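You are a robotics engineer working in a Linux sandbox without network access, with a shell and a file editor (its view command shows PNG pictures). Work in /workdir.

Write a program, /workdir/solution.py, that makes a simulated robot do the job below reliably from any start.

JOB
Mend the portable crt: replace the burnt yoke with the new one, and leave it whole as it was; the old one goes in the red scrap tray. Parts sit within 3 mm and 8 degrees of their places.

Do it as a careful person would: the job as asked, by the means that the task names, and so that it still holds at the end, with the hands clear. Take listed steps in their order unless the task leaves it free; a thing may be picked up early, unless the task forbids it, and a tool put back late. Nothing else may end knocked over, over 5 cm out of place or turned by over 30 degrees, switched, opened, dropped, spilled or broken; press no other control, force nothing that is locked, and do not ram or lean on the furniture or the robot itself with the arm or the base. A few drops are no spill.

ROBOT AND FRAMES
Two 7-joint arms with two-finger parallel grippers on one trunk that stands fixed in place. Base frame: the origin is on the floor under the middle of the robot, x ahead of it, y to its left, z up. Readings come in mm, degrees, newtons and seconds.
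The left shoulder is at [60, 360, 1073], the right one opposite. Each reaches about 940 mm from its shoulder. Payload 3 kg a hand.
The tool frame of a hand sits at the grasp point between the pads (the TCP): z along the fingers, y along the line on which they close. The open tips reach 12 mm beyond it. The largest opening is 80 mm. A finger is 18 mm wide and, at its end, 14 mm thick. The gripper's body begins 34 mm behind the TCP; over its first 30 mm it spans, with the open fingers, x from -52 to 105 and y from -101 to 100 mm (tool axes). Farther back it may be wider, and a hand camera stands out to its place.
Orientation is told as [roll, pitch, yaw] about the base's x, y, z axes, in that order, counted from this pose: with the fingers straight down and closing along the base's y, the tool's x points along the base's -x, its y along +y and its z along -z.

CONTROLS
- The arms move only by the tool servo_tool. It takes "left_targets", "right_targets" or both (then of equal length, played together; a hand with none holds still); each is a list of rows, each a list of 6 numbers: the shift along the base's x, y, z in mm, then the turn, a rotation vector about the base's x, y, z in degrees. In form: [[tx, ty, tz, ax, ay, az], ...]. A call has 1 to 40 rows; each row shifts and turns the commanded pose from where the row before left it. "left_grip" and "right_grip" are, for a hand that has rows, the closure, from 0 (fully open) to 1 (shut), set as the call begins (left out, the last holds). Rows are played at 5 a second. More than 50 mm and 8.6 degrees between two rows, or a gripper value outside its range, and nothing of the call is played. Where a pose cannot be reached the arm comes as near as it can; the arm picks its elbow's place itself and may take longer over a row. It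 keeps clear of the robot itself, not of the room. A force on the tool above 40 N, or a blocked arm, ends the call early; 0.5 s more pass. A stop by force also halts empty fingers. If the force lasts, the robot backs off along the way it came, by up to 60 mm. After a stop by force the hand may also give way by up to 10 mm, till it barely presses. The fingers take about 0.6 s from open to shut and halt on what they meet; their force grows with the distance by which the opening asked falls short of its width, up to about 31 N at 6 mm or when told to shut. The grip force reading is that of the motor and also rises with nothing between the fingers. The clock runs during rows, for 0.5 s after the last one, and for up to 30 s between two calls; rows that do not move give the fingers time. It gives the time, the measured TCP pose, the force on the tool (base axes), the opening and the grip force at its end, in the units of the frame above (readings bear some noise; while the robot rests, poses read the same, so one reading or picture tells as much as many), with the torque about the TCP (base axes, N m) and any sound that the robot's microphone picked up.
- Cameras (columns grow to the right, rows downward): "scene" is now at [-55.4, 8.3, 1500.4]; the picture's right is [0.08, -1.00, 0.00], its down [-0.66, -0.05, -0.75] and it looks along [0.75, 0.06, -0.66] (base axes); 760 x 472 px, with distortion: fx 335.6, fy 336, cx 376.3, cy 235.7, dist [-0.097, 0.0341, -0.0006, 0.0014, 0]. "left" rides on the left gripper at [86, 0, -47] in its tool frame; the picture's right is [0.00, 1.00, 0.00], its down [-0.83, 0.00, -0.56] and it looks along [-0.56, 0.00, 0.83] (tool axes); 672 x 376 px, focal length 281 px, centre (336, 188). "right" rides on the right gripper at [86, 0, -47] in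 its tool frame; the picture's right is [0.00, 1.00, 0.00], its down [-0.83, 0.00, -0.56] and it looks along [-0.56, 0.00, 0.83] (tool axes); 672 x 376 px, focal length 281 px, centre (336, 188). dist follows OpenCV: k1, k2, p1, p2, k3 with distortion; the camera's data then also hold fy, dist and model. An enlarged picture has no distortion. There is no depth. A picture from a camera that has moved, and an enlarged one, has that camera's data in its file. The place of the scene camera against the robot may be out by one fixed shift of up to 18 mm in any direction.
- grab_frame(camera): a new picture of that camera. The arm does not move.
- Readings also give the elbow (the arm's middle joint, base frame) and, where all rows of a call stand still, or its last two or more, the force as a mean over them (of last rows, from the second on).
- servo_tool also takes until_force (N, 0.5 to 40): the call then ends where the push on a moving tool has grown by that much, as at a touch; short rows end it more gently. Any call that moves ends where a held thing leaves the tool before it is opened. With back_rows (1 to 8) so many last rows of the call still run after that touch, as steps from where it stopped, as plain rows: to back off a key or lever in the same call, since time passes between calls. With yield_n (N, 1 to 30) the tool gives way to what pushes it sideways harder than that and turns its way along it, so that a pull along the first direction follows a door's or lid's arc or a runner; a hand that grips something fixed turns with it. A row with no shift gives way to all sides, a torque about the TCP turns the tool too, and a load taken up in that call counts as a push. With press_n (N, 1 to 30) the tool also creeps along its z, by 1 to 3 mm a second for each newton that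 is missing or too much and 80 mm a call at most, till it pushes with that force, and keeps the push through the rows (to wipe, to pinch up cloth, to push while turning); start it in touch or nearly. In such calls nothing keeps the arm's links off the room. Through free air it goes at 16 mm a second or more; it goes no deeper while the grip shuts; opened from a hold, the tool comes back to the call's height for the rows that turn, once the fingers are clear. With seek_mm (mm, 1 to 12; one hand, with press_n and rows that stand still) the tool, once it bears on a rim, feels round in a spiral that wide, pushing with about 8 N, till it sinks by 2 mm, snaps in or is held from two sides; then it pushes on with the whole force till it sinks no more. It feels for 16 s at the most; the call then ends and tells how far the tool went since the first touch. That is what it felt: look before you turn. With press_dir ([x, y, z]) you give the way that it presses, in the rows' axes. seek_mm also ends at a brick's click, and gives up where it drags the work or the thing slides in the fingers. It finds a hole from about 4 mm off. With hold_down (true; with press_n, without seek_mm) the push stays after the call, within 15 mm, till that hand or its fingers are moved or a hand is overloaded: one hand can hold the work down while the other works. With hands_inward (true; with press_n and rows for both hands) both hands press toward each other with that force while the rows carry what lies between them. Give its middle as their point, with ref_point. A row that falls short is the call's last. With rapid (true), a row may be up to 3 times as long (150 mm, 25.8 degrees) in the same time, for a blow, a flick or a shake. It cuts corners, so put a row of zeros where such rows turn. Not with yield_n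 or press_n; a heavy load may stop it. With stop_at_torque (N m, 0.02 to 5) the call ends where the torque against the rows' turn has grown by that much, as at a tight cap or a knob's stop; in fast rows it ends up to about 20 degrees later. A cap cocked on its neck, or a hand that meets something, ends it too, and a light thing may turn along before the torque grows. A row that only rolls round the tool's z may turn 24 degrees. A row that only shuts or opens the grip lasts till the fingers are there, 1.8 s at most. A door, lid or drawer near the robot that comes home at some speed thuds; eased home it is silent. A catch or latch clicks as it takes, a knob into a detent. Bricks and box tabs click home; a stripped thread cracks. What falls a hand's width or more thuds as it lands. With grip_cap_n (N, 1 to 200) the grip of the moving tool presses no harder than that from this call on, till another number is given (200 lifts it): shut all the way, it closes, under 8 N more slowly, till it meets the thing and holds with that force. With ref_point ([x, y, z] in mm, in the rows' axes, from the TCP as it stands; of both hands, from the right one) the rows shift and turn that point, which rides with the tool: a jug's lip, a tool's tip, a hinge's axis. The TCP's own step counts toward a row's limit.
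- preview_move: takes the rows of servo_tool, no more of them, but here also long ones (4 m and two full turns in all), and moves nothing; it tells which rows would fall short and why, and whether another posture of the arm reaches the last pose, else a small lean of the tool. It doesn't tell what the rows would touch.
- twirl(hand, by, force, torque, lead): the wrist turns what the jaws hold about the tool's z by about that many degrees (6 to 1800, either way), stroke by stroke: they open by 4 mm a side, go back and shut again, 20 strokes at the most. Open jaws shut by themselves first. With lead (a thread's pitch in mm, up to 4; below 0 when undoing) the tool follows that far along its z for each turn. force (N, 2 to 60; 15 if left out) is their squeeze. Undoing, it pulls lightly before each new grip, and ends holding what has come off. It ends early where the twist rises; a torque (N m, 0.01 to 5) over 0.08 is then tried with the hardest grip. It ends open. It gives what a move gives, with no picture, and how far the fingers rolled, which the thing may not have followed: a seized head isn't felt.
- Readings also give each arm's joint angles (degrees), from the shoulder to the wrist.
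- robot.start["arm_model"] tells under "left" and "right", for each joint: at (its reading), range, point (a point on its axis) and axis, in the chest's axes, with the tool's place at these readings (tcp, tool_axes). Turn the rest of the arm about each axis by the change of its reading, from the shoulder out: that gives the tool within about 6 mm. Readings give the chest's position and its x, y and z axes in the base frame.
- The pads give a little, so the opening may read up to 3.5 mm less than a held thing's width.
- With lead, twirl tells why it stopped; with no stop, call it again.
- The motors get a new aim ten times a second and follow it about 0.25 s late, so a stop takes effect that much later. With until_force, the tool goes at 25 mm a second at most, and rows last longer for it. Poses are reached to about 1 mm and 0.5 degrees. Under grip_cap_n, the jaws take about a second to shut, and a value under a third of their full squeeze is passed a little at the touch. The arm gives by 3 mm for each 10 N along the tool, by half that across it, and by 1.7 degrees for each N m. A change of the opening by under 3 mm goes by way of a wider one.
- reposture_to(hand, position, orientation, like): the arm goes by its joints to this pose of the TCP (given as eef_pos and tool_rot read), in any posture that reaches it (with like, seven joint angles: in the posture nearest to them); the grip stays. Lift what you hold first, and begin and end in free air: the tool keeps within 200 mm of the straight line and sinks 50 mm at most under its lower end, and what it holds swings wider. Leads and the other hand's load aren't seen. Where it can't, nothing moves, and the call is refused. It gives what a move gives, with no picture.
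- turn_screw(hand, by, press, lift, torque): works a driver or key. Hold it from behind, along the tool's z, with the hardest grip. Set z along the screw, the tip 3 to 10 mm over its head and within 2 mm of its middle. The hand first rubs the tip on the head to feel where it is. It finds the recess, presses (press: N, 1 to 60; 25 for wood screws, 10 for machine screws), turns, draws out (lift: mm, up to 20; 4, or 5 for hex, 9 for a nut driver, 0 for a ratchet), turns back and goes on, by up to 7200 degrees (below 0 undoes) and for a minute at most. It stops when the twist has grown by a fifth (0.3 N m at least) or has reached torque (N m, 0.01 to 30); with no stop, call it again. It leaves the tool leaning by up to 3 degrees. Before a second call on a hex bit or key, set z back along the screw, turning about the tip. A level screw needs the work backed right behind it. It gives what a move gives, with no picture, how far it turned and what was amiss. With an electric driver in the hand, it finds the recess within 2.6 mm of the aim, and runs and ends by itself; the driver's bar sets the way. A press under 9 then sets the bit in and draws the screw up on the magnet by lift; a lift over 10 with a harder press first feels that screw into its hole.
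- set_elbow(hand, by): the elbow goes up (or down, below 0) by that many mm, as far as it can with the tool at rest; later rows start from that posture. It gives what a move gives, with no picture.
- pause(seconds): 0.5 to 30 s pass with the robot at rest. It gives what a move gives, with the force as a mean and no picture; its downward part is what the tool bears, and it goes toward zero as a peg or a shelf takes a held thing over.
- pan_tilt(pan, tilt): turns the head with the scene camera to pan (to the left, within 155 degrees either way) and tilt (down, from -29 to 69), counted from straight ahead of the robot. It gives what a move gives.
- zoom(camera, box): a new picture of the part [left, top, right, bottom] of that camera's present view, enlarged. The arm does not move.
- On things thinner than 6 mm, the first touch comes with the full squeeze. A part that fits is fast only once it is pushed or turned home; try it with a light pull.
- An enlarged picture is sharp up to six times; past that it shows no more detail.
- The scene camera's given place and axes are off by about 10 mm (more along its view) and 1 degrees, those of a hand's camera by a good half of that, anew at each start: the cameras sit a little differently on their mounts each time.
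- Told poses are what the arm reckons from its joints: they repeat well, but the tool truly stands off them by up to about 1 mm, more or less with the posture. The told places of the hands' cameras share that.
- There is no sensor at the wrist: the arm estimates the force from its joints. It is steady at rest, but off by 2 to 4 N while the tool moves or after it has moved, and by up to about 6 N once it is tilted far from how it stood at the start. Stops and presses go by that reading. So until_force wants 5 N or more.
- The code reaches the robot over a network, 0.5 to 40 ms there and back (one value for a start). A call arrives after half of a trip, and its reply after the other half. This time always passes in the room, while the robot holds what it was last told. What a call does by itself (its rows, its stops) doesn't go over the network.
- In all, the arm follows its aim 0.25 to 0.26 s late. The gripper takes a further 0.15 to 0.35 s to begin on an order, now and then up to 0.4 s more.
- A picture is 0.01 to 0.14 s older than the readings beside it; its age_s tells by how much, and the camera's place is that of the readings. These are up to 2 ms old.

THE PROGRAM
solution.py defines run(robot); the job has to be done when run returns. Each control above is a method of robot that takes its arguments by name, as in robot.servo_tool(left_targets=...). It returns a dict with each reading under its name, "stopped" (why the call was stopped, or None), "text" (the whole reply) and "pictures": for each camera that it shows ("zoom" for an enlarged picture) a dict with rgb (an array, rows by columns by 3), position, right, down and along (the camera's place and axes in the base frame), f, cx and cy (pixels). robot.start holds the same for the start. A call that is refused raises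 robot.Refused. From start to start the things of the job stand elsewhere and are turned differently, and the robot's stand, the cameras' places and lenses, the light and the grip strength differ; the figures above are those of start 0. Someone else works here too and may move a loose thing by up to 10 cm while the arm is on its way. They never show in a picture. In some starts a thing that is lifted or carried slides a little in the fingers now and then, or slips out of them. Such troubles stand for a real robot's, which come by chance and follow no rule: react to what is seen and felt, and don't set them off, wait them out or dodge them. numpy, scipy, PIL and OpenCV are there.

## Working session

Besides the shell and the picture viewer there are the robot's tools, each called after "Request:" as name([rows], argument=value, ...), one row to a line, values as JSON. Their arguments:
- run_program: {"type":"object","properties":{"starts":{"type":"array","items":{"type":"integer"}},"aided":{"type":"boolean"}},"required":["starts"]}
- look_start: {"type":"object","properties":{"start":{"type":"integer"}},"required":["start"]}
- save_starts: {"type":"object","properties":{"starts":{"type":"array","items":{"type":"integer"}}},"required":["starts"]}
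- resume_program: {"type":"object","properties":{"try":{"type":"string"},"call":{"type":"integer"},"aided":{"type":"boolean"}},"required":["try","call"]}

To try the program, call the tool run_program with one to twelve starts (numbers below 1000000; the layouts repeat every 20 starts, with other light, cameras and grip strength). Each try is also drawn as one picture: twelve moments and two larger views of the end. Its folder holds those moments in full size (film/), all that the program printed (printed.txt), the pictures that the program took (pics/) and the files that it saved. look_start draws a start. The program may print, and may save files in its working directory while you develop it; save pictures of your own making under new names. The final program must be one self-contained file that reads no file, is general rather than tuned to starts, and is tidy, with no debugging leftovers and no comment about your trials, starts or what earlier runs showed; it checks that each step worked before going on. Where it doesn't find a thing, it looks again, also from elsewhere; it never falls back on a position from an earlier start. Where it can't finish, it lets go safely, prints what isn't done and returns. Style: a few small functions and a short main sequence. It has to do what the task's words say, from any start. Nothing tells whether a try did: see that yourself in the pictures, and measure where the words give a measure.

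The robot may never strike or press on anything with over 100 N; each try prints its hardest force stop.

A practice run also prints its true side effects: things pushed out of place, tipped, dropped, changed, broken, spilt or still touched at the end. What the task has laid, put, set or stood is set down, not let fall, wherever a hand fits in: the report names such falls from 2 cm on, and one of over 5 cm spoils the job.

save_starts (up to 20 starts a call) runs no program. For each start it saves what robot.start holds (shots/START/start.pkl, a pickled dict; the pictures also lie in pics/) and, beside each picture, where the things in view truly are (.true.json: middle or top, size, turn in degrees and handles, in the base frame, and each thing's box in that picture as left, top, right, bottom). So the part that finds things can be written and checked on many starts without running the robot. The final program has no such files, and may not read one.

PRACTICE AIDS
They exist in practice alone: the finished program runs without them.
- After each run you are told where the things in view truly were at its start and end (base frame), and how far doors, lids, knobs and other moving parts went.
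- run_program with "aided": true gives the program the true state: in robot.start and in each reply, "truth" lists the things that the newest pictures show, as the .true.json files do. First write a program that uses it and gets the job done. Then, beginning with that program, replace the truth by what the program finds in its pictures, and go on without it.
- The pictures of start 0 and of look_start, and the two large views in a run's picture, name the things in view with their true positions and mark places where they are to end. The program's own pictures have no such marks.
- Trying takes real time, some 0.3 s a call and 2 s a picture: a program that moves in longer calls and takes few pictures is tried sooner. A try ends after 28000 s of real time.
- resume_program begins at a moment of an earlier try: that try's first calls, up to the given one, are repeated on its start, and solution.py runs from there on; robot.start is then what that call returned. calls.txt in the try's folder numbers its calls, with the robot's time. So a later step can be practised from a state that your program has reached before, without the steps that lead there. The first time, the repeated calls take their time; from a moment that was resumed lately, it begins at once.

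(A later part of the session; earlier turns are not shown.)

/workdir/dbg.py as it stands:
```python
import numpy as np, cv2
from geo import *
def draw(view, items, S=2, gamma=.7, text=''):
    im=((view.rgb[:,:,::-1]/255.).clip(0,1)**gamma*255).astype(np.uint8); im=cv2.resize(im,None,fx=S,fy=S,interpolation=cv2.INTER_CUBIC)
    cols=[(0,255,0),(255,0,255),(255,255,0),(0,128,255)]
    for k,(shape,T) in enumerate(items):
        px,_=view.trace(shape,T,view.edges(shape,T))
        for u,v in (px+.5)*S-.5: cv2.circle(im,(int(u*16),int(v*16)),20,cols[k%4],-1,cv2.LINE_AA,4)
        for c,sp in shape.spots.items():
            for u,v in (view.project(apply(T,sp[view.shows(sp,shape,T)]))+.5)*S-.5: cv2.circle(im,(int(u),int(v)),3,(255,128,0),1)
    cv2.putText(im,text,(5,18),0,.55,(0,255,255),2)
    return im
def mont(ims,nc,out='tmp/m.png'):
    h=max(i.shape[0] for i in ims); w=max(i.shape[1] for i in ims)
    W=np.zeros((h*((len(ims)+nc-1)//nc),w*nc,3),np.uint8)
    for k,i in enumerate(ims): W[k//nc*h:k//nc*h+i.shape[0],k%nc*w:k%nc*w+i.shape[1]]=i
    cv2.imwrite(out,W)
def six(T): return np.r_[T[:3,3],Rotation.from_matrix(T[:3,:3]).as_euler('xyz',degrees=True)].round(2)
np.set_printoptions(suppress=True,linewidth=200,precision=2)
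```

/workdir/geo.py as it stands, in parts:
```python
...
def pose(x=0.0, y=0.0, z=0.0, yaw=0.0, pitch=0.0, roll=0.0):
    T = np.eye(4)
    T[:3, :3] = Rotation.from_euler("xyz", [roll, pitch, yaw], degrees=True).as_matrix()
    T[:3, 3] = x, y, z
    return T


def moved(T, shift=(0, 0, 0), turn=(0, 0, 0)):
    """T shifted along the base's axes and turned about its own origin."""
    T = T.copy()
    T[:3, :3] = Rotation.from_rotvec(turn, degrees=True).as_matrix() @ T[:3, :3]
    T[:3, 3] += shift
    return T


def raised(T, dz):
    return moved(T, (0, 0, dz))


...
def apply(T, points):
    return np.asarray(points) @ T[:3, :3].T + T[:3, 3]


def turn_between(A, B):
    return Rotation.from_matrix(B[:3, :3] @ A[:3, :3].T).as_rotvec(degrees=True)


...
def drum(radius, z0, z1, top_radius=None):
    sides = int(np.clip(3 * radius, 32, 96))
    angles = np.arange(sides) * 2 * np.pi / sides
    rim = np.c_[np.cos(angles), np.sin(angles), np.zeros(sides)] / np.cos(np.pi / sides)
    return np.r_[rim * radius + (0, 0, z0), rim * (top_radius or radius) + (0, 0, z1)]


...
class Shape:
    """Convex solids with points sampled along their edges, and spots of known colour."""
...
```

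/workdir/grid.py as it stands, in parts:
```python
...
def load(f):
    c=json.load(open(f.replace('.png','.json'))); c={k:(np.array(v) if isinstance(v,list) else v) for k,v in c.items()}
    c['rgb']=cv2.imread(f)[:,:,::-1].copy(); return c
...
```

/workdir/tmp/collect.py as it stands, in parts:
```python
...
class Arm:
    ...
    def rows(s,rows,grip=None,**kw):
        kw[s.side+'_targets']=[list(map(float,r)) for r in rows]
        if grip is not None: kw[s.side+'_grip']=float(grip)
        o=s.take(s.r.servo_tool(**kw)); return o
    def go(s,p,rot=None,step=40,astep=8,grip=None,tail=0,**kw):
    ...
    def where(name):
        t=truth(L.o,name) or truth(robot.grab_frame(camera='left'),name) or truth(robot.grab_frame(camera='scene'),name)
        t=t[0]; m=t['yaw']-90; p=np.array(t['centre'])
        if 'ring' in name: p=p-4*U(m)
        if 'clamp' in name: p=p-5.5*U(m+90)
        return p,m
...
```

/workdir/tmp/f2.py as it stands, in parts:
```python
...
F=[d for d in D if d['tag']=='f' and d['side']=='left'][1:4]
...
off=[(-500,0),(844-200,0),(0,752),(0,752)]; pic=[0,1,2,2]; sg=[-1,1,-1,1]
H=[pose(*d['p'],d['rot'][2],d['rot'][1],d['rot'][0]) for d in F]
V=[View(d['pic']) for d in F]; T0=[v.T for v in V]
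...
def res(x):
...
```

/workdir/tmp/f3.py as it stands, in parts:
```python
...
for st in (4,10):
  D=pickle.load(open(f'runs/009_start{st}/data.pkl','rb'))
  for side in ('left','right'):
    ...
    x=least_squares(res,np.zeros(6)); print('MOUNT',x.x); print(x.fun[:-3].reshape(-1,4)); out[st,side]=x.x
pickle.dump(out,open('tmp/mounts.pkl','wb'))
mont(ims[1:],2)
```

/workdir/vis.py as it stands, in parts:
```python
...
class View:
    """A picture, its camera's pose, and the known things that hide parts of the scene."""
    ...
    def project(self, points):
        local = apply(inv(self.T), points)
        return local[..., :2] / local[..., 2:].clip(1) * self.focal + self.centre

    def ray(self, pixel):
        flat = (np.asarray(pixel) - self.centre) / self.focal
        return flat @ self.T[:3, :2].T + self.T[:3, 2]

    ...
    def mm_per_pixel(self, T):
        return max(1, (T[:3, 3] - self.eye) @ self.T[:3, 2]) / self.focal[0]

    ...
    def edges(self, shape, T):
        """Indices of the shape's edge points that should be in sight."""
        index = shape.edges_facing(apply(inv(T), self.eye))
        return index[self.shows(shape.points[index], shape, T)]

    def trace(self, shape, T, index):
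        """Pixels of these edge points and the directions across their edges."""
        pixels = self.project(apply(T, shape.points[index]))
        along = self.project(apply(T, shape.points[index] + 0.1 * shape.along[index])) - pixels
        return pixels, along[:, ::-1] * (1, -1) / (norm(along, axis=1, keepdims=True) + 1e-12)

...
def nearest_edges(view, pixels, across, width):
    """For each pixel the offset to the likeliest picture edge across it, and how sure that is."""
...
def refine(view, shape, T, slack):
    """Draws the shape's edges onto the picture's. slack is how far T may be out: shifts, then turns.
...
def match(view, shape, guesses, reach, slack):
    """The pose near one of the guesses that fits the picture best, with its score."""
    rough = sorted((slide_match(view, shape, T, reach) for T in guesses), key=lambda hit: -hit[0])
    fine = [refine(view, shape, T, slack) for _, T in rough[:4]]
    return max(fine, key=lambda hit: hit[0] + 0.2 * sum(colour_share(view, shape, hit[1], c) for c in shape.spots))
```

```bash
cd /workdir && python3 - <<'E'
import pickle
for s in (22,11):
  D=pickle.load(open(f'runs/011_start{s}/data.pkl','rb'))
  for d in D[3:12]: print(d['tag'],(d['p']-d['C']).round(1),d['rot'],d['gap'],d['pic']['age_s'])
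E
cat runs/011_start22/calls.txt | tr '\n' ';' | sed 's/servo_tool//g'
```

```text
fingers [ -59.7  330.  1099.7] [-0.2, 34.0, -90.3] 79.9 0.027
home:socket board [-4.840e+01 -3.000e-01  1.035e+03] [-0.1, 48.2, -179.9] 79.9 0.042
table:socket board [-164.4  540.6  832.9] [-0.6, 47.6, -140.3] 69.6 0.05
home:white magnet ring [ -45.9    1.2 1042.7] [-0.3, 47.8, 179.8] 79.5 0.034
fingers [ -60.4  329.4 1100.1] [-0.2, 34.2, -90.3] 79.9 0.079
home:socket board [-4.8100e+01 -8.0000e-01  1.0356e+03] [0.1, 48.0, 179.9] 79.9 0.091
table:socket board [-166.8  539.1  825.2] [0.1, 48.1, -140.0] 69.6 0.084
home:white magnet ring [-4.8400e+01 -9.0000e-01  1.0348e+03] [-0.4, 48.1, 179.6] 79.5 0.072
table:white magnet ring [-76.7 539.  806.1] [-0.1, 47.9, -140.2] 70.0 0.097
home:purple magnet ring [-4.8500e+01 -2.0000e-01  1.0349e+03] [-0.3, 48.0, 179.9] 79.9 0.095
table:purple magnet ring [-176.9  449.5  805.5] [0.0, 48.1, -140.0] 70.0 0.076
home:yellow magnet ring [-4.8300e+01  8.0000e-01  1.0348e+03] [0.3, 48.2, -179.7] 79.9 0.1
table:yellow magnet ring [-187.   359.   805.4] [-0.2, 48.1, -140.3] 70.0 0.079
1 3.2 s ;2 3.2 s zoom;3 3.3 s grab_frame;4 5.0 s ;5 8.2 s ;6 8.2 s grab_frame;7 8.3 s zoom;8 9.8 s ;9 12.0 s ;10 12.0 s zoom;11 13.3 s ;12 14.4 s ;13 16.6 s ;14 18.4 s ;15 19.3 s ;16 20.4 s ;17 23.5 s ;18 26.0 s ;19 28.2 s ;20 30.1 s ;21 31.1 s ;22 31.8 s ;23 31.8 s zoom;24 33.5 s ;25 37.0 s ;26 37.0 s zoom;27 38.3 s ;28 40.3 s ;29 42.2 s ;30 44.0 s ;31 45.3 s ;
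```

```bash
cd /workdir
cat > data.py <<'E'
import pickle,cv2,numpy as np,glob
from geo import *
def load(pat='runs/011_start*/data.pkl'):
    D=[]
    for f in sorted(glob.glob(pat)):
        for d in pickle.load(open(f,'rb')):
            d['pic']['rgb']=cv2.imdecode(d['pic']['rgb'],1); d['start']=int(f.split('start')[1].split('/')[0])
            if 'p' in d: d['H']=pose(*d['p'],d['rot'][2],d['rot'][1],d['rot'][0])
            D.append(d)
    return D
E
python3 - <<'E'
from data import *; from dbg import *
D=[d for d in load() if d['start']==11]
ims=[]
for d in D:
    im=cv2.resize(d['pic']['rgb'][:,:,::-1],None,fx=.6,fy=.6,interpolation=cv2.INTER_AREA).copy(); cv2.putText(im,d['tag'],(3,15),0,.5,(0,255,255),1); ims.append(im)
print(len(ims)); mont([i for i,d in zip(ims,D) if not d['tag'].startswith(('wedge:0','wedge:-120'))],5)
E
```

```text
42
```

View /workdir/tmp/m.png

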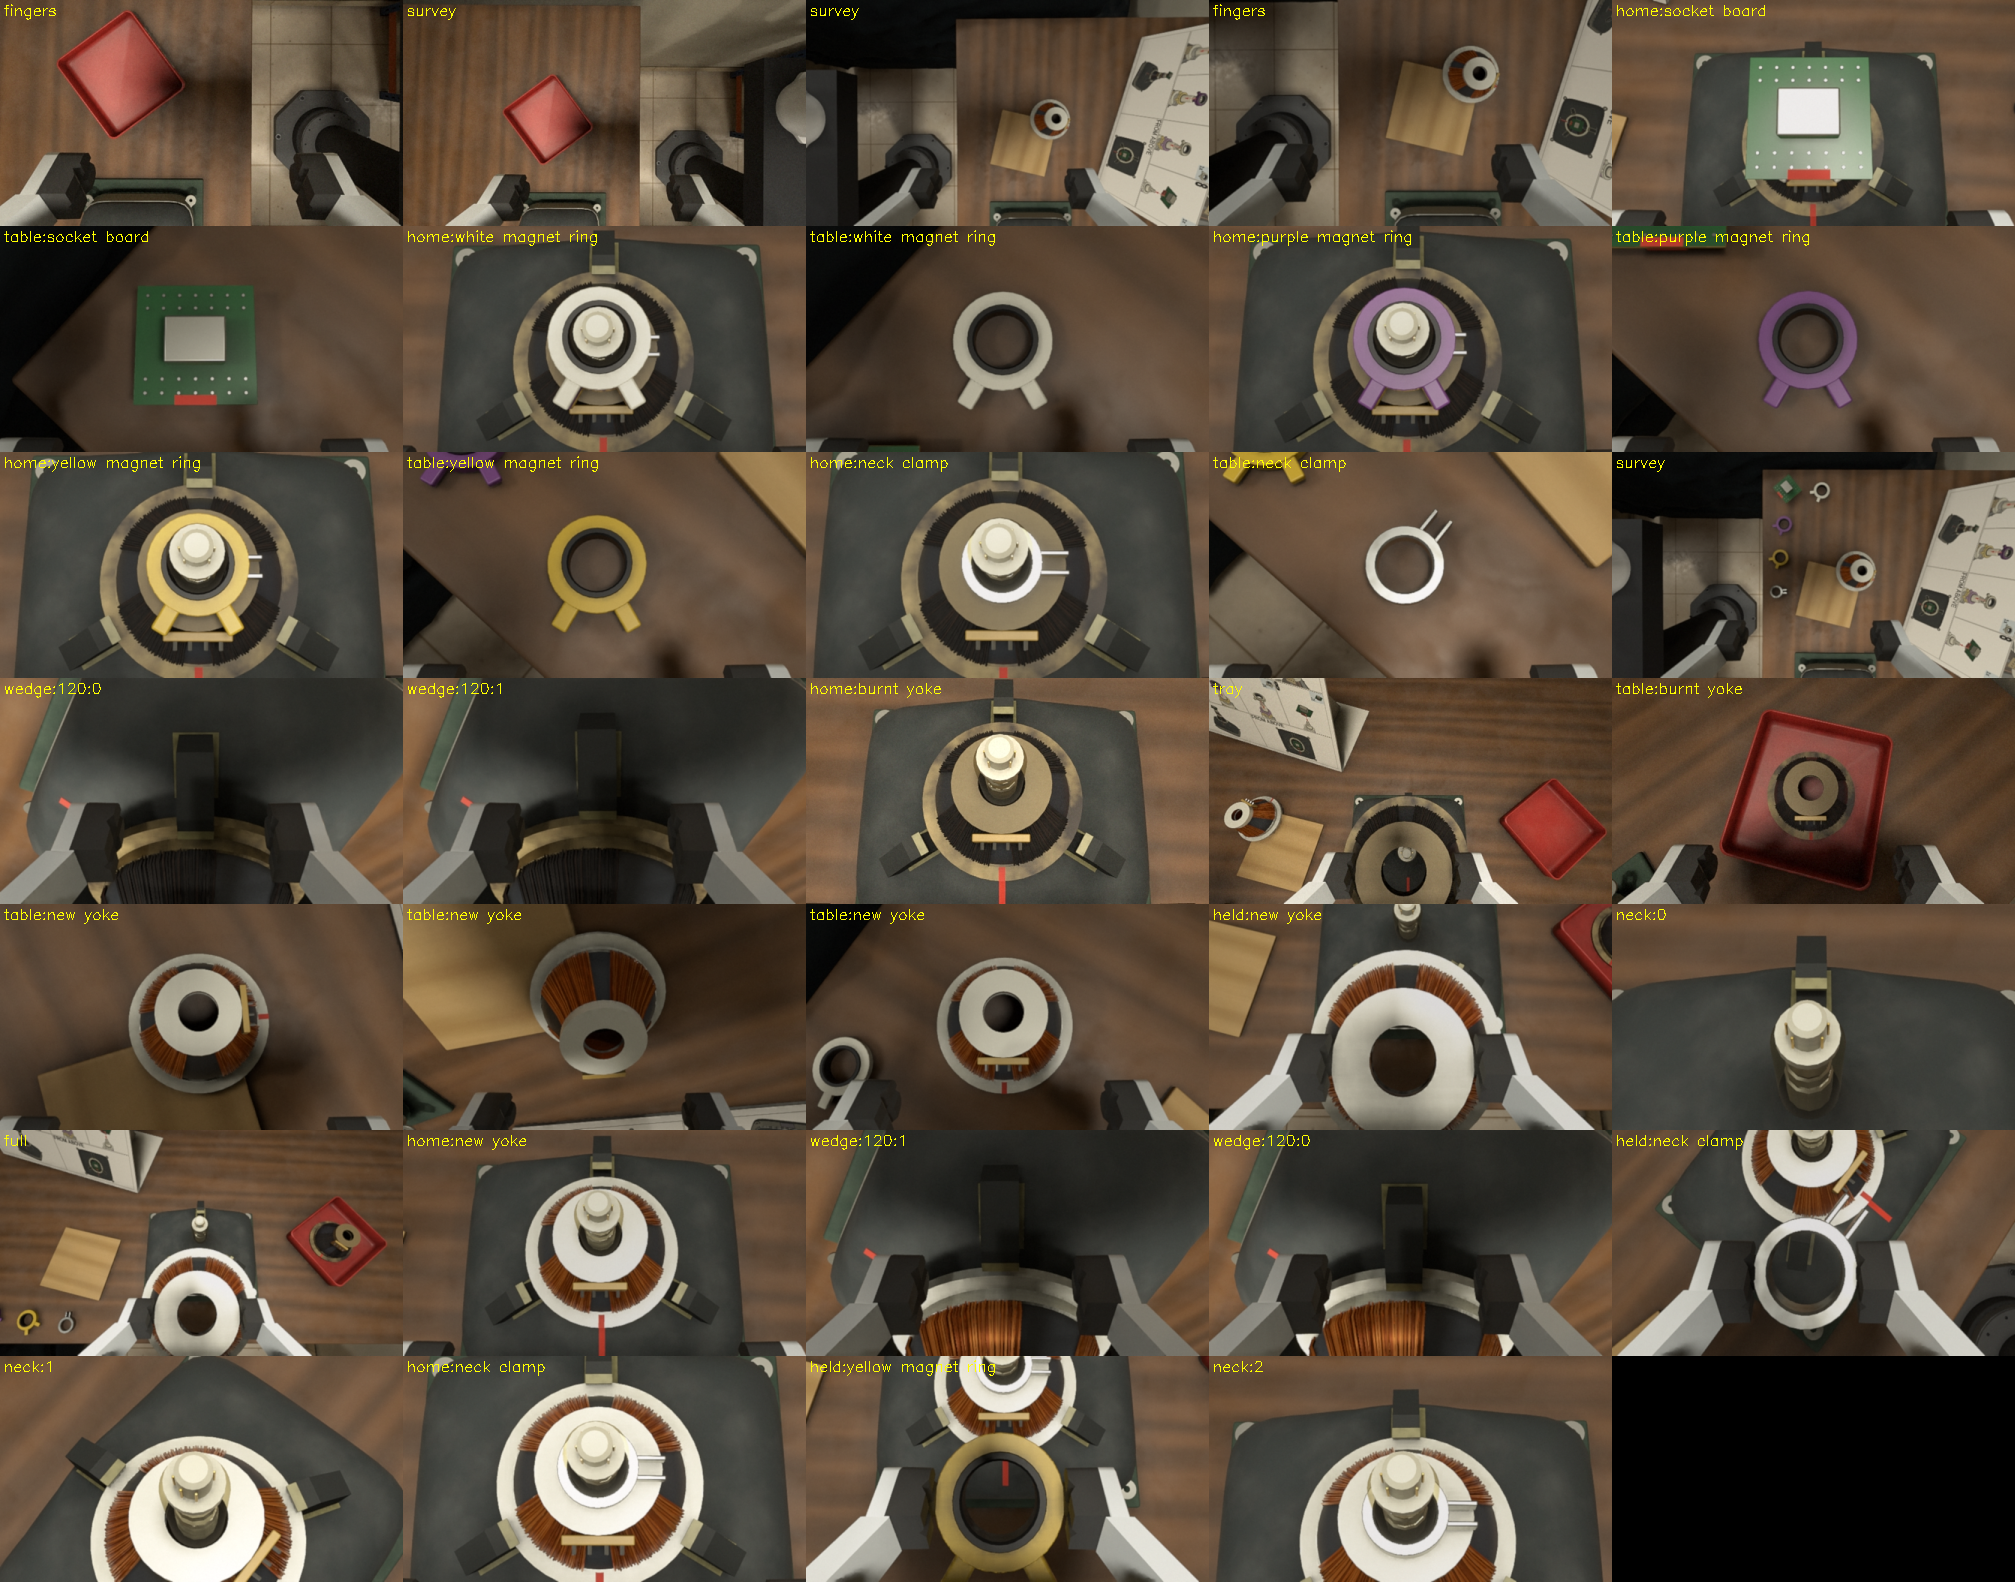

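```bash
cd /workdir && cat >> tmp/f2.py <<'E'
res(x.x)
for n,j,o,X in (('in_bot',0,(245,750),9),('in_top',0,(0,565),-9),('out_top',0,(0,402),-9),('in_bot',3,(1330,1475),9),('in_top',2,(150,1350),-9),('out_top',2,(0,1305),-9),('in_top2',2,(115,1500),-9)):
    v=V[pic[j]]; uv=(np.array(o)-off[j]+.5)/2-.5; e=apply(inv(H[pic[j]]),v.T[:3,3]); r=H[pic[j]][:3,:3].T@v.ray(uv); p=e+r*(X-e[0])/r[0]; print(n,abs(p[1])-F[pic[j]]['gap']/2,p[2])
E
python3 tmp/f2.py | tail -7
cat > tune.py <<'E'
# parametric refinement of a Shape against many views
from vis import *
from dbg import *
from scipy.optimize import least_squares
from scipy.spatial import cKDTree
def tune(make,p0,obs,slack,rounds=3,prior=1.5,fixed=()):
    """obs: list of [view,T]; p0 dict"""
    names=[k for k in p0 if k not in fixed]; p=dict(p0)
    for rnd in range(rounds):
        S=make(**p); Ds=[]
        for k in names:   # displacement of samples per parameter
            A=np.vstack(S.solids); B=np.vstack(make(**{**p,k:p[k]+1e-2}).solids); d=(B-A)/1e-2
            Ds.append(d)
        A=np.vstack(S.solids); own=np.concatenate([[i]*len(s) for i,s in enumerate(S.solids)]); W=np.zeros((len(S.points),len(A)))
        sid=np.concatenate([[i]*len(Shape([s]).points) for i,s in enumerate(S.solids)])
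        for i,(P,t) in enumerate(zip(S.points,S.along)):
            s=(A-P)@t; on=(norm(A-P-np.outer(s,t),axis=1)<1e-5)&(own==sid[i])
            a=np.flatnonzero(on&(s<0)); b=np.flatnonzero(on&(s>0)); a=a[s[a].argmax()]; b=b[s[b].argmin()]
            W[i,a]=s[b]/(s[b]-s[a]); W[i,b]=1-W[i,a]
        Ds=[W@d for d in Ds]; n=len(names); H=np.eye(n)/prior**2; g=-np.array([p[k]-p0[k] for k in names])/prior**2; qs=[]
        for o in obs:
            v,T0=o[:2]; T=o[2] if len(o)>2 else T0
            q,T=refine(v,S,T,np.array(slack)*(1 if len(o)==2 else np.where(np.array(slack)<.5,.01,1))); o[2:]=[T]; qs.append(q)
            idx=v.edges(S,T); px,ac=v.trace(S,T,idx); w=max((.7 if rnd<rounds/2 else .35)/v.mm_per_pixel(T),1); off,sure=nearest_edges(v,px,ac,w)
            J=[v.project(apply(T,S.points[idx]+.01*d[idx])) for d in Ds]+[v.project(apply(moved(T,d[:3],d[3:]),S.points[idx])) for d in np.eye(6)*.01]
            J=np.sum((J-px)*ac,axis=2).T/.01; a=sure/(1+(off/w)**2)**2/w**2
            h=(J.T*a)@J; b=(J.T*a)@off; h[n:,n:]+=np.diag(1/np.square(slack)); K=h[:n,n:]@inv(h[n:,n:])
            H+=h[:n,:n]-K@h[n:,:n]; g+=b[:n]-K@b[n:]
        d=np.linalg.solve(H,g)
        for k,x in zip(names,d): p[k]=round(float(p[k]+x),2)
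    print(p,'\n q',np.round(qs,2)); return p
E
```

```text
in_bot 15.124347141122456 18.162190076868434
in_top 17.70569700520582 19.25260566228404
out_top 21.344722342867435 12.951642088965698
in_bot 14.849798907212351 17.635565992632152
in_top 17.589098288159256 20.122042032756553
out_top 24.359802110115012 18.257793088365027
in_top2 17.60042209332027 25.66068386243548
```

```bash
cd /workdir && cat > tmp/f4.py <<'E'
import sys; sys.path.insert(0,'.')
from tune import *; import data,pickle
def make(xt,zt,zp,yp,yp2,yot,yob,zb,zs,si,so,si2,so2,xs,yi,gap=80):
    def sec(x,y0,y1,z): return [(a*x,y+gap/2,z) for a in (-1,1) for y in (y0,y1)]
    F=[sec(xt,yi,yp,zt)+sec(9,yi,yp2,zb),sec(xt,yp,yot,zp)+sec(9,yp2,yob,zb),sec(9,si,so,zs)+sec(xs,si2,so2,20)]
    return Shape([np.array(f)*(1,s,1) for f in F for s in (-1,1)])
p0=dict(xt=7.3,zt=-12,zp=-12,yp=9.3,yp2=9.3,yot=14.3,yob=14.1,zb=4,zs=4.1,si=7.8,so=15.4,si2=16.5,so2=25.6,xs=9,yi=0)
S=make(**p0); obs=[];tags=[]
L=[(d['start'],d['side'],d['pic'],d['H']) for d in data.load() if d['tag']=='fingers']
for st in range(20):
    s=pickle.load(open(f'shots/{st}/start.pkl','rb'))
    for side in ('left','right'):
        r=s[side+'_tool_rot']; L.append((st,side,s['pictures'][side],pose(*s[side+'_eef_pos'],r[2],r[1],r[0])))
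for st,side,pic,H in L:
    v=View(pic); v.T=inv(H)@v.T; v.eye=v.T[:3,3]
    q,T=match(v,S,[pose(z=z) for z in range(-12,13,2)],18,(3,3,3,.6,.6,.6)); obs.append([v,pose(*T[:3,3])]); tags.append((st,side))
p=tune(make,p0,obs,(3,3,3,.6,.6,.6),6,fixed=('zt',)); S=make(**p)
M=[]
for o,t in zip(obs,tags):
    M.append(six(inv(o[0].T)@inv(o[2])@o[0].T))
    if t[0] in (3,11,13,22,4,10): print(t,M[-1])
print(np.mean(M,0),np.std(M,0),np.abs(M).max(0))
mont([draw(o[0],[(S,o[2])],2.5)[480:] for o in obs[:4]],1)
E
python3 tmp/f4.py
```

```text
{'xt': 7.36, 'zt': -12, 'zp': -12.08, 'yp': 10.64, 'yp2': 9.86, 'yot': 15.71, 'yob': 14.79, 'zb': 4.38, 'zs': 4.82, 'si': 8.45, 'so': 16.16, 'si2': 17.16, 'so2': 25.06, 'xs': 10.38, 'yi': 0.3} 
 q [0.67 0.65 0.66 0.67 0.66 0.64 0.65 0.67 0.6  0.56 0.6  0.59 0.63 0.66 0.59 0.66 0.62 0.6  0.68 0.18 0.58 0.63 0.35 0.56 0.62 0.59 0.57 0.31 0.55 0.26 0.33 0.6  0.19 0.57 0.58 0.63 0.62 0.64 0.6
 0.57 0.57 0.61 0.62 0.63 0.61 0.59 0.63 0.62]
(11, 'right') [ 3.76 -3.14  1.41 -0.48  0.1  -0.21]
(11, 'left') [ 2.54 -3.31 -9.63 -0.64 -0.04 -0.1 ]
(13, 'right') [ 2.34  1.44  2.75 -0.95  0.2   0.19]
(13, 'left') [-3.31  0.92  7.56 -0.63  0.56  0.18]
(22, 'right') [-0.36 -5.15  8.02 -1.17 -0.8  -0.56]
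(22, 'left') [ 4.36 -1.92  4.96  0.35  0.75 -0.05]
(3, 'right') [ 0.05 -1.26  4.05 -0.44 -0.03  0.15]
(3, 'left') [ 0.61 -1.15  9.94 -0.93  0.42 -0.62]
(3, 'left') [ 0.86 -1.3  10.14 -0.87  0.27 -0.58]
(3, 'right') [-0.66 -1.96  3.68 -0.45  0.28  0.02]
(4, 'left') [-7.01 -4.73 -4.29 -0.03 -0.19  0.53]
(4, 'right') [ 6.26 -2.12 -2.14 -0.16 -0.22 -0.35]
(10, 'left') [-5.4   5.13 -8.16 -0.41 -0.45  0.67]
(10, 'right') [-0.28  4.86  9.13 -0.9  -0.74  0.03]
(11, 'left') [ 2.69 -2.54 -4.88 -0.74  1.   -0.38]
(11, 'right') [ 3.13 -3.25  1.32 -0.63  0.09 -0.22]
(13, 'left') [-2.8   0.4   7.73 -0.76  0.16  0.45]
(13, 'right') [ 1.21  1.74  2.38 -1.05  0.37  0.06]
[ 0.11 -1.18  1.55 -0.54  0.1   0.02] [3.18 2.8  6.93 0.4  0.46 0.39] [ 7.01  6.32 18.26  1.17  1.    0.94]
```

View /workdir/tmp/m.png

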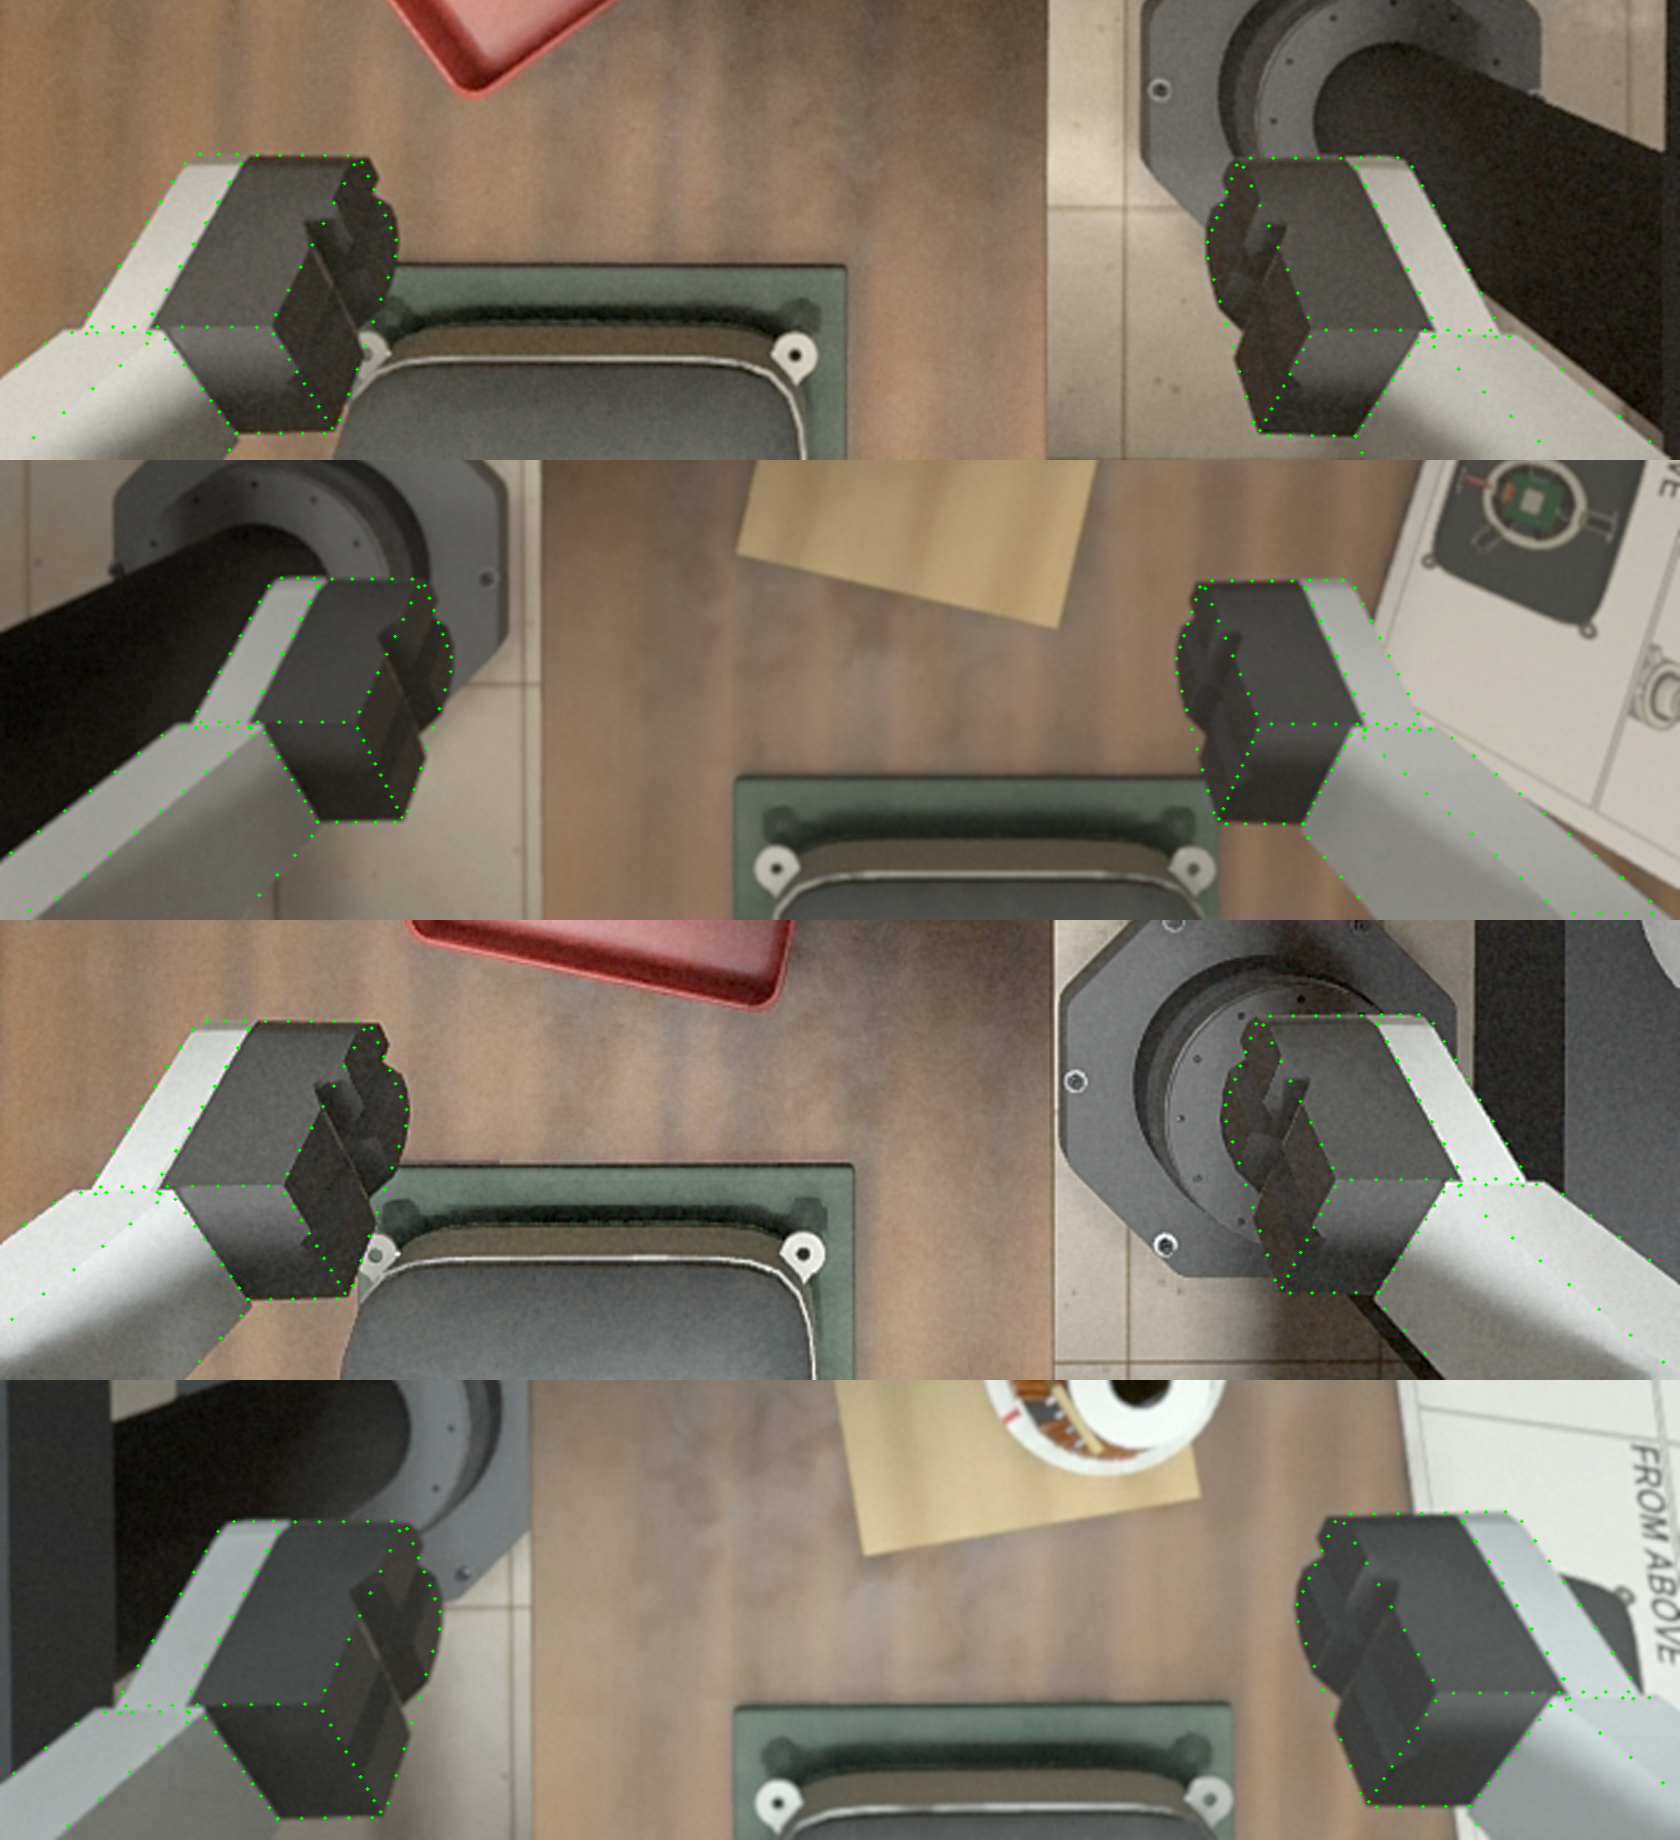

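```bash
cd /workdir && cat > tmp/f5.py <<'E'
import sys; sys.path.insert(0,'.')
from tune import *; import data,pickle
def mb(zb,cx,cy,cz,tx,ty,r0,r1,ry,rz):
    can=np.r_[box(-cx,cx,-cy,cy,17,17)[::2],box(-tx,tx,-ty,ty,cz,cz)[::2]]
    return Shape([box(-27,27,-27,27,zb,17),can,drum(12.5,0,15),box(r0,r1,-ry,ry,17,rz)])
p=dict(zb=15.4,cx=10,cy=13,cz=29,tx=10,ty=13,r0=23,r1=27.2,ry=9,rz=17.5); B=mb(**p)
obs=[];key=[];FD={}
for st in (4,10):
  for d in pickle.load(open(f'runs/009_start{st}/data.pkl','rb')):
    d['H']=pose(*d['p'],d['rot'][2],d['rot'][1],d['rot'][0])
    if d['tag']!='b': FD.setdefault((st,d['side']),[]).append(d); continue
    v=View(d['pic']); T=pose(*d['C'][:2],964.5,180); q,F=match(v,B,[raised(T,z) for z in (-12,-6,0,6)],20,(5,5,8,1,1,3))
    if q>.5 and len(v.edges(B,F))>150: obs.append([v,F]); key.append((st,d['side']))
p=tune(mb,p,obs,(5,5,8,.6,.6,3),4)
K=sorted(set(key))
def res(x):
    r=[]
    for o,k in zip(obs,key):
        y=x[1+9*K.index(k):][:9]; M=moved(np.eye(4),y[:3],y[3:6]); E=o[0].T@M@inv(o[0].T)@o[2]; T=pose(590,0,964.5+x[0],180)
        r+=list((apply(E,[0,0,17])-apply(T,[0,0,17])-y[6:])/.3)+list(turn_between(T,E)/[1,1,.2])
    y=x[1:].reshape(-1,9); return np.r_[r,y[:,3:6].ravel()/.6,y[:,6:].ravel()/.5]
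x=least_squares(res,np.zeros(37)); print(x.x[0],K,'\n',x.x[1:].reshape(-1,9)); print('rms',(x.fun[:-24].reshape(-1,6)*[.3,.3,.3,1,1,.2]).std(0))
def make(xt,zt,zp,yp,yp2,yot,yob,zb,zs,si,so,si2,so2,xs,yi,xb,x0,gap=80,sides=(-1,1)):
    def sec(x,y0,y1,z): return [(a*x+x0,y+gap/2,z) for a in (-1,1) for y in (y0,y1)]
    F=[sec(xt,yi,yp,zt)+sec(xb,yi,yp2,zb),sec(xt,yp,yot,zp)+sec(xb,yp2,yob,zb),sec(xb,si,so,zs)+sec(xs,si2,so2,20)]
    return Shape([np.array(f)*(1,s,1) for f in F for s in sides])
p0=dict(xt=7.3,zt=-12,zp=-12,yp=9.8,yp2=9.3,yot=14.8,yob=14.1,zb=4,zs=4.3,si=7.8,so=15.4,si2=16.5,so2=24.6,xs=10,yi=0,xb=9,x0=0)
one=lambda **p: make(**p,gap=0,sides=(1,))
obs=[]
for k in K:
    y=x.x[1+9*K.index(k):][:9]; M=moved(np.eye(4),y[:3],y[3:6])
    for d in FD[k]:
        v=View(d['pic'],M); v.T=inv(d['H'])@v.T; v.eye=v.T[:3,3]; g=80 if d['gap']>70 else 20
        q,T=match(v,make(**p0,gap=g),[pose(z=z) for z in (-3,0,3)],5,(3,3,3,.05,.05,.05)); print(k,g,round(q,2),six(T))
        for s in (0,180):
            t=T@pose(yaw=s)@pose(y=g/2)
            if len(v.edges(one(**p0),t))>40: obs.append([v,t])
pickle.dump((x.x,K),open('tmp/mounts.pkl','wb'))
E
python3 tmp/f5.py
```

```text
{'zb': 16.77, 'cx': 9.74, 'cy': 12.81, 'cz': 29.65, 'tx': 9.75, 'ty': 12.86, 'r0': 23.02, 'r1': 27.15, 'ry': 9.11, 'rz': 17.28} 
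 q [0.87 0.87 0.89 0.91 0.9  0.9  0.88 0.98 0.97 0.91 0.85 0.92 0.91 0.88 0.86 0.84 0.88 0.91 0.82 0.86 0.84 0.86 0.8  0.89 0.84 0.85]
-1.554206339386868 [(4, 'left'), (4, 'right'), (10, 'left'), (10, 'right')] 
 [[-7.06 -3.06 -5.43  0.43 -0.07  0.44  0.08  0.2  -0.09]
 [ 6.09 -0.99 -3.33  0.21 -0.07 -0.3   0.47  0.03 -0.45]
 [-5.43  7.16 -9.68  0.32 -0.27  0.66  0.35  0.31  0.51]
 [ 1.27  5.8   4.82  0.01 -0.32 -0.26  0.34  0.39  0.04]]
rms [0.19 0.16 0.42 0.82 0.82 0.09]
(4, 'left') 80 0.64 [-0.96 -0.19  1.73  0.01  0.01 -0.  ]
(4, 'left') 80 0.75 [-1.75  0.25  2.18 -0.    0.    0.  ]
(4, 'left') 80 0.68 [-2.45 -1.15  2.64  0.    0.01  0.  ]
(4, 'left') 20 0.81 [-1.08 -0.23  1.73  0.    0.01 -0.  ]
(4, 'right') 80 0.65 [-0.4  -0.65  1.89  0.03  0.01 -0.02]
(4, 'right') 80 0.7 [-1.64  0.22  2.55 -0.    0.   -0.  ]
(4, 'right') 80 0.75 [-1.33 -1.18  2.61  0.    0.01  0.  ]
(4, 'right') 20 0.77 [-0.26 -0.74  1.82  0.    0.01  0.  ]
(10, 'left') 80 0.59 [-1.29  0.11  1.91  0.    0.01 -0.  ]
(10, 'left') 80 0.63 [-1.64  0.36  2.23  0.    0.   -0.  ]
(10, 'left') 80 0.54 [-1.5  -0.11  2.12 -0.    0.    0.  ]
(10, 'left') 20 0.71 [-1.15  0.06  1.75  0.    0.   -0.  ]
(10, 'right') 80 0.58 [ 0.1  -0.67  2.01  0.01  0.01 -0.01]
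(10, 'right') 80 0.67 [-0.51 -0.23  2.41 -0.    0.01 -0.  ]
(10, 'right') 80 0.64 [-1.2  -1.53  2.87  0.01  0.01  0.  ]
(10, 'right') 20 0.73 [ 0.8  -0.72  1.74  0.    0.01 -0.  ]
```

```bash
cd /workdir && cat > tmp/f4.py <<'E'
import sys; sys.path.insert(0,'.')
from tune import *; import data,pickle
def make(xt,zt,yp,yp2,yot,yob,si,so,si2,so2,xs,xs2,zs,gap=80):
    def sec(x,y0,y1,z,x2=None): return [(a,y+gap/2,z) for a in (-x,x2 or x) for y in (y0,y1)]
    F=[sec(xt,0,yp,zt)+sec(9,0,yp2,6),sec(xt,yp,yot,zt)+sec(9,yp2,yob,6),sec(9,si,so,zs)+sec(xs,si2,so2,21,xs2)]
    return Shape([np.array(f)*(1,s,1) for f in F for s in (-1,1)])
p0=dict(xt=7.3,zt=-10.2,yp=10,yp2=9.3,yot=15,yob=14.1,si=7.8,so=15.4,si2=16.,so2=24,xs=9.5,xs2=10,zs=6)
S=make(**p0); obs=[];tags=[]
L=[(d['start'],d['side'],d['pic'],d['H']) for d in data.load() if d['tag']=='fingers']
for st in range(20):
    s=pickle.load(open(f'shots/{st}/start.pkl','rb'))
    for side in ('left','right'):
        r=s[side+'_tool_rot']; L.append((st,side,s['pictures'][side],pose(*s[side+'_eef_pos'],r[2],r[1],r[0])))
G=[pose(-.86*z,0,.5*z) for z in range(-24,25,2)]
for it in range(2):
  obs=[];tags=[]
  for st,side,pic,H in L:
    v=View(pic); v.T=inv(H)@v.T; v.eye=v.T[:3,3]
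    # search in a frame where the camera looks down
    W=pose(pitch=34); v.T=W@v.T; v.eye=v.T[:3,3]
    q,T=match(v,S,[raised(W,z) for z in range(-24,25,2)],22,(3,3,3,.4,.4,.6)); v.T=inv(W)@v.T; v.eye=v.T[:3,3]; T=inv(W)@T
    obs.append([v,pose(*T[:3,3])]); tags.append((st,side))
  p0=tune(make,p0,obs,(3,3,3,.5,.2,.5),4,fixed=('zs',)); S=make(**p0)
M=[]
for o,t in zip(obs,tags):
    M.append(six(inv(o[0].T)@inv(o[2])@o[0].T))
    if t[0] in (3,11,13,4,10): print(t,M[-1],o[2][:3,3])
print(np.mean(M,0),np.std(M,0),np.abs(M).max(0))
E
python3 tmp/f4.py
```

```text
{'xt': 7.09, 'zt': -10.72, 'yp': 10.57, 'yp2': 9.57, 'yot': 15.65, 'yob': 14.48, 'si': 8.43, 'so': 15.63, 'si2': 16.28, 'so2': 24.48, 'xs': 10.18, 'xs2': 10.59, 'zs': 6} 
 q [0.67 0.62 0.66 0.66 0.67 0.64 0.67 0.68 0.59 0.53 0.56 0.55 0.6  0.65 0.58 0.64 0.61 0.61 0.66 0.62 0.58 0.58 0.56 0.56 0.61 0.58 0.58 0.64 0.55 0.54 0.58 0.56 0.59 0.57 0.55 0.58 0.61 0.65 0.6
 0.58 0.6  0.6  0.59 0.64 0.59 0.58 0.61 0.58]
{'xt': 6.69, 'zt': -11.06, 'yp': 10.89, 'yp2': 9.64, 'yot': 16.0, 'yob': 14.55, 'si': 8.48, 'so': 15.71, 'si2': 16.41, 'so2': 24.59, 'xs': 10.15, 'xs2': 10.74, 'zs': 6} 
 q [0.7  0.64 0.7  0.69 0.69 0.66 0.7  0.7  0.61 0.55 0.61 0.59 0.6  0.68 0.61 0.68 0.63 0.64 0.7  0.66 0.62 0.61 0.61 0.59 0.6  0.63 0.62 0.66 0.56 0.58 0.59 0.6  0.61 0.6  0.56 0.62 0.63 0.65 0.62
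 0.59 0.64 0.64 0.62 0.68 0.6  0.59 0.63 0.62]
(11, 'right') [ 3.5  -1.62 -0.05 -0.04  0.22 -0.26] [ 1.31 -4.04  0.81]
(11, 'left') [  2.64  -1.41 -11.23  -0.03  -0.08  -0.09] [ 7.45 -2.55 -8.56]
(13, 'right') [ 2.18  3.5   1.1  -0.14  0.28  0.18] [-3.63 -2.47 -1.26]
(13, 'left') [-3.25  2.6   6.05 -0.07  0.52  0.2 ] [-5.6   2.66  3.41]
(3, 'right') [ 0.09  0.22  2.62 -0.03 -0.05  0.16] [-1.68  0.11  2.  ]
(3, 'left') [ 0.67  0.85  8.24 -0.08  0.39 -0.6 ] [-5.41 -1.66  6.24]
(3, 'left') [ 0.94  0.61  8.47 -0.08  0.25 -0.55] [-5.33 -1.71  6.55]
(3, 'right') [-0.63 -0.5   2.26 -0.03  0.27  0.03] [-0.89  0.25  2.1 ]
(4, 'left') [-7.03 -3.77 -5.39  0.03 -0.19  0.51] [ 6.1   7.78 -2.3 ]
(4, 'right') [ 5.87 -1.01 -3.43  0.   -0.04 -0.42] [ 2.73 -6.13 -2.3 ]
(10, 'left') [-4.6   6.72 -9.6   0.01 -0.81  0.76] [ -0.25   6.5  -11.66]
(10, 'right') [ 0.87  5.17  4.17 -0.08 -0.25 -0.39] [-6.69 -0.76  0.42]
(11, 'left') [  3.41  -2.23 -10.99  -0.08  -0.36   0.01] [ 7.96 -2.78 -7.98]
(11, 'right') [ 2.92 -1.55 -0.24 -0.05  0.19 -0.26] [ 1.35 -3.41  0.59]
(13, 'left') [-2.59  2.21  6.17 -0.08  0.05  0.46] [-5.37  2.86  3.74]
(13, 'right') [ 1.69  3.9   0.65 -0.15  0.15  0.13] [-3.72 -1.82 -1.86]
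[ 0.06  0.21 -0.48 -0.04  0.05  0.01] [3.12 2.78 6.55 0.05 0.41 0.41] [ 7.03  6.79 21.5   0.15  0.98  0.9 ]
```

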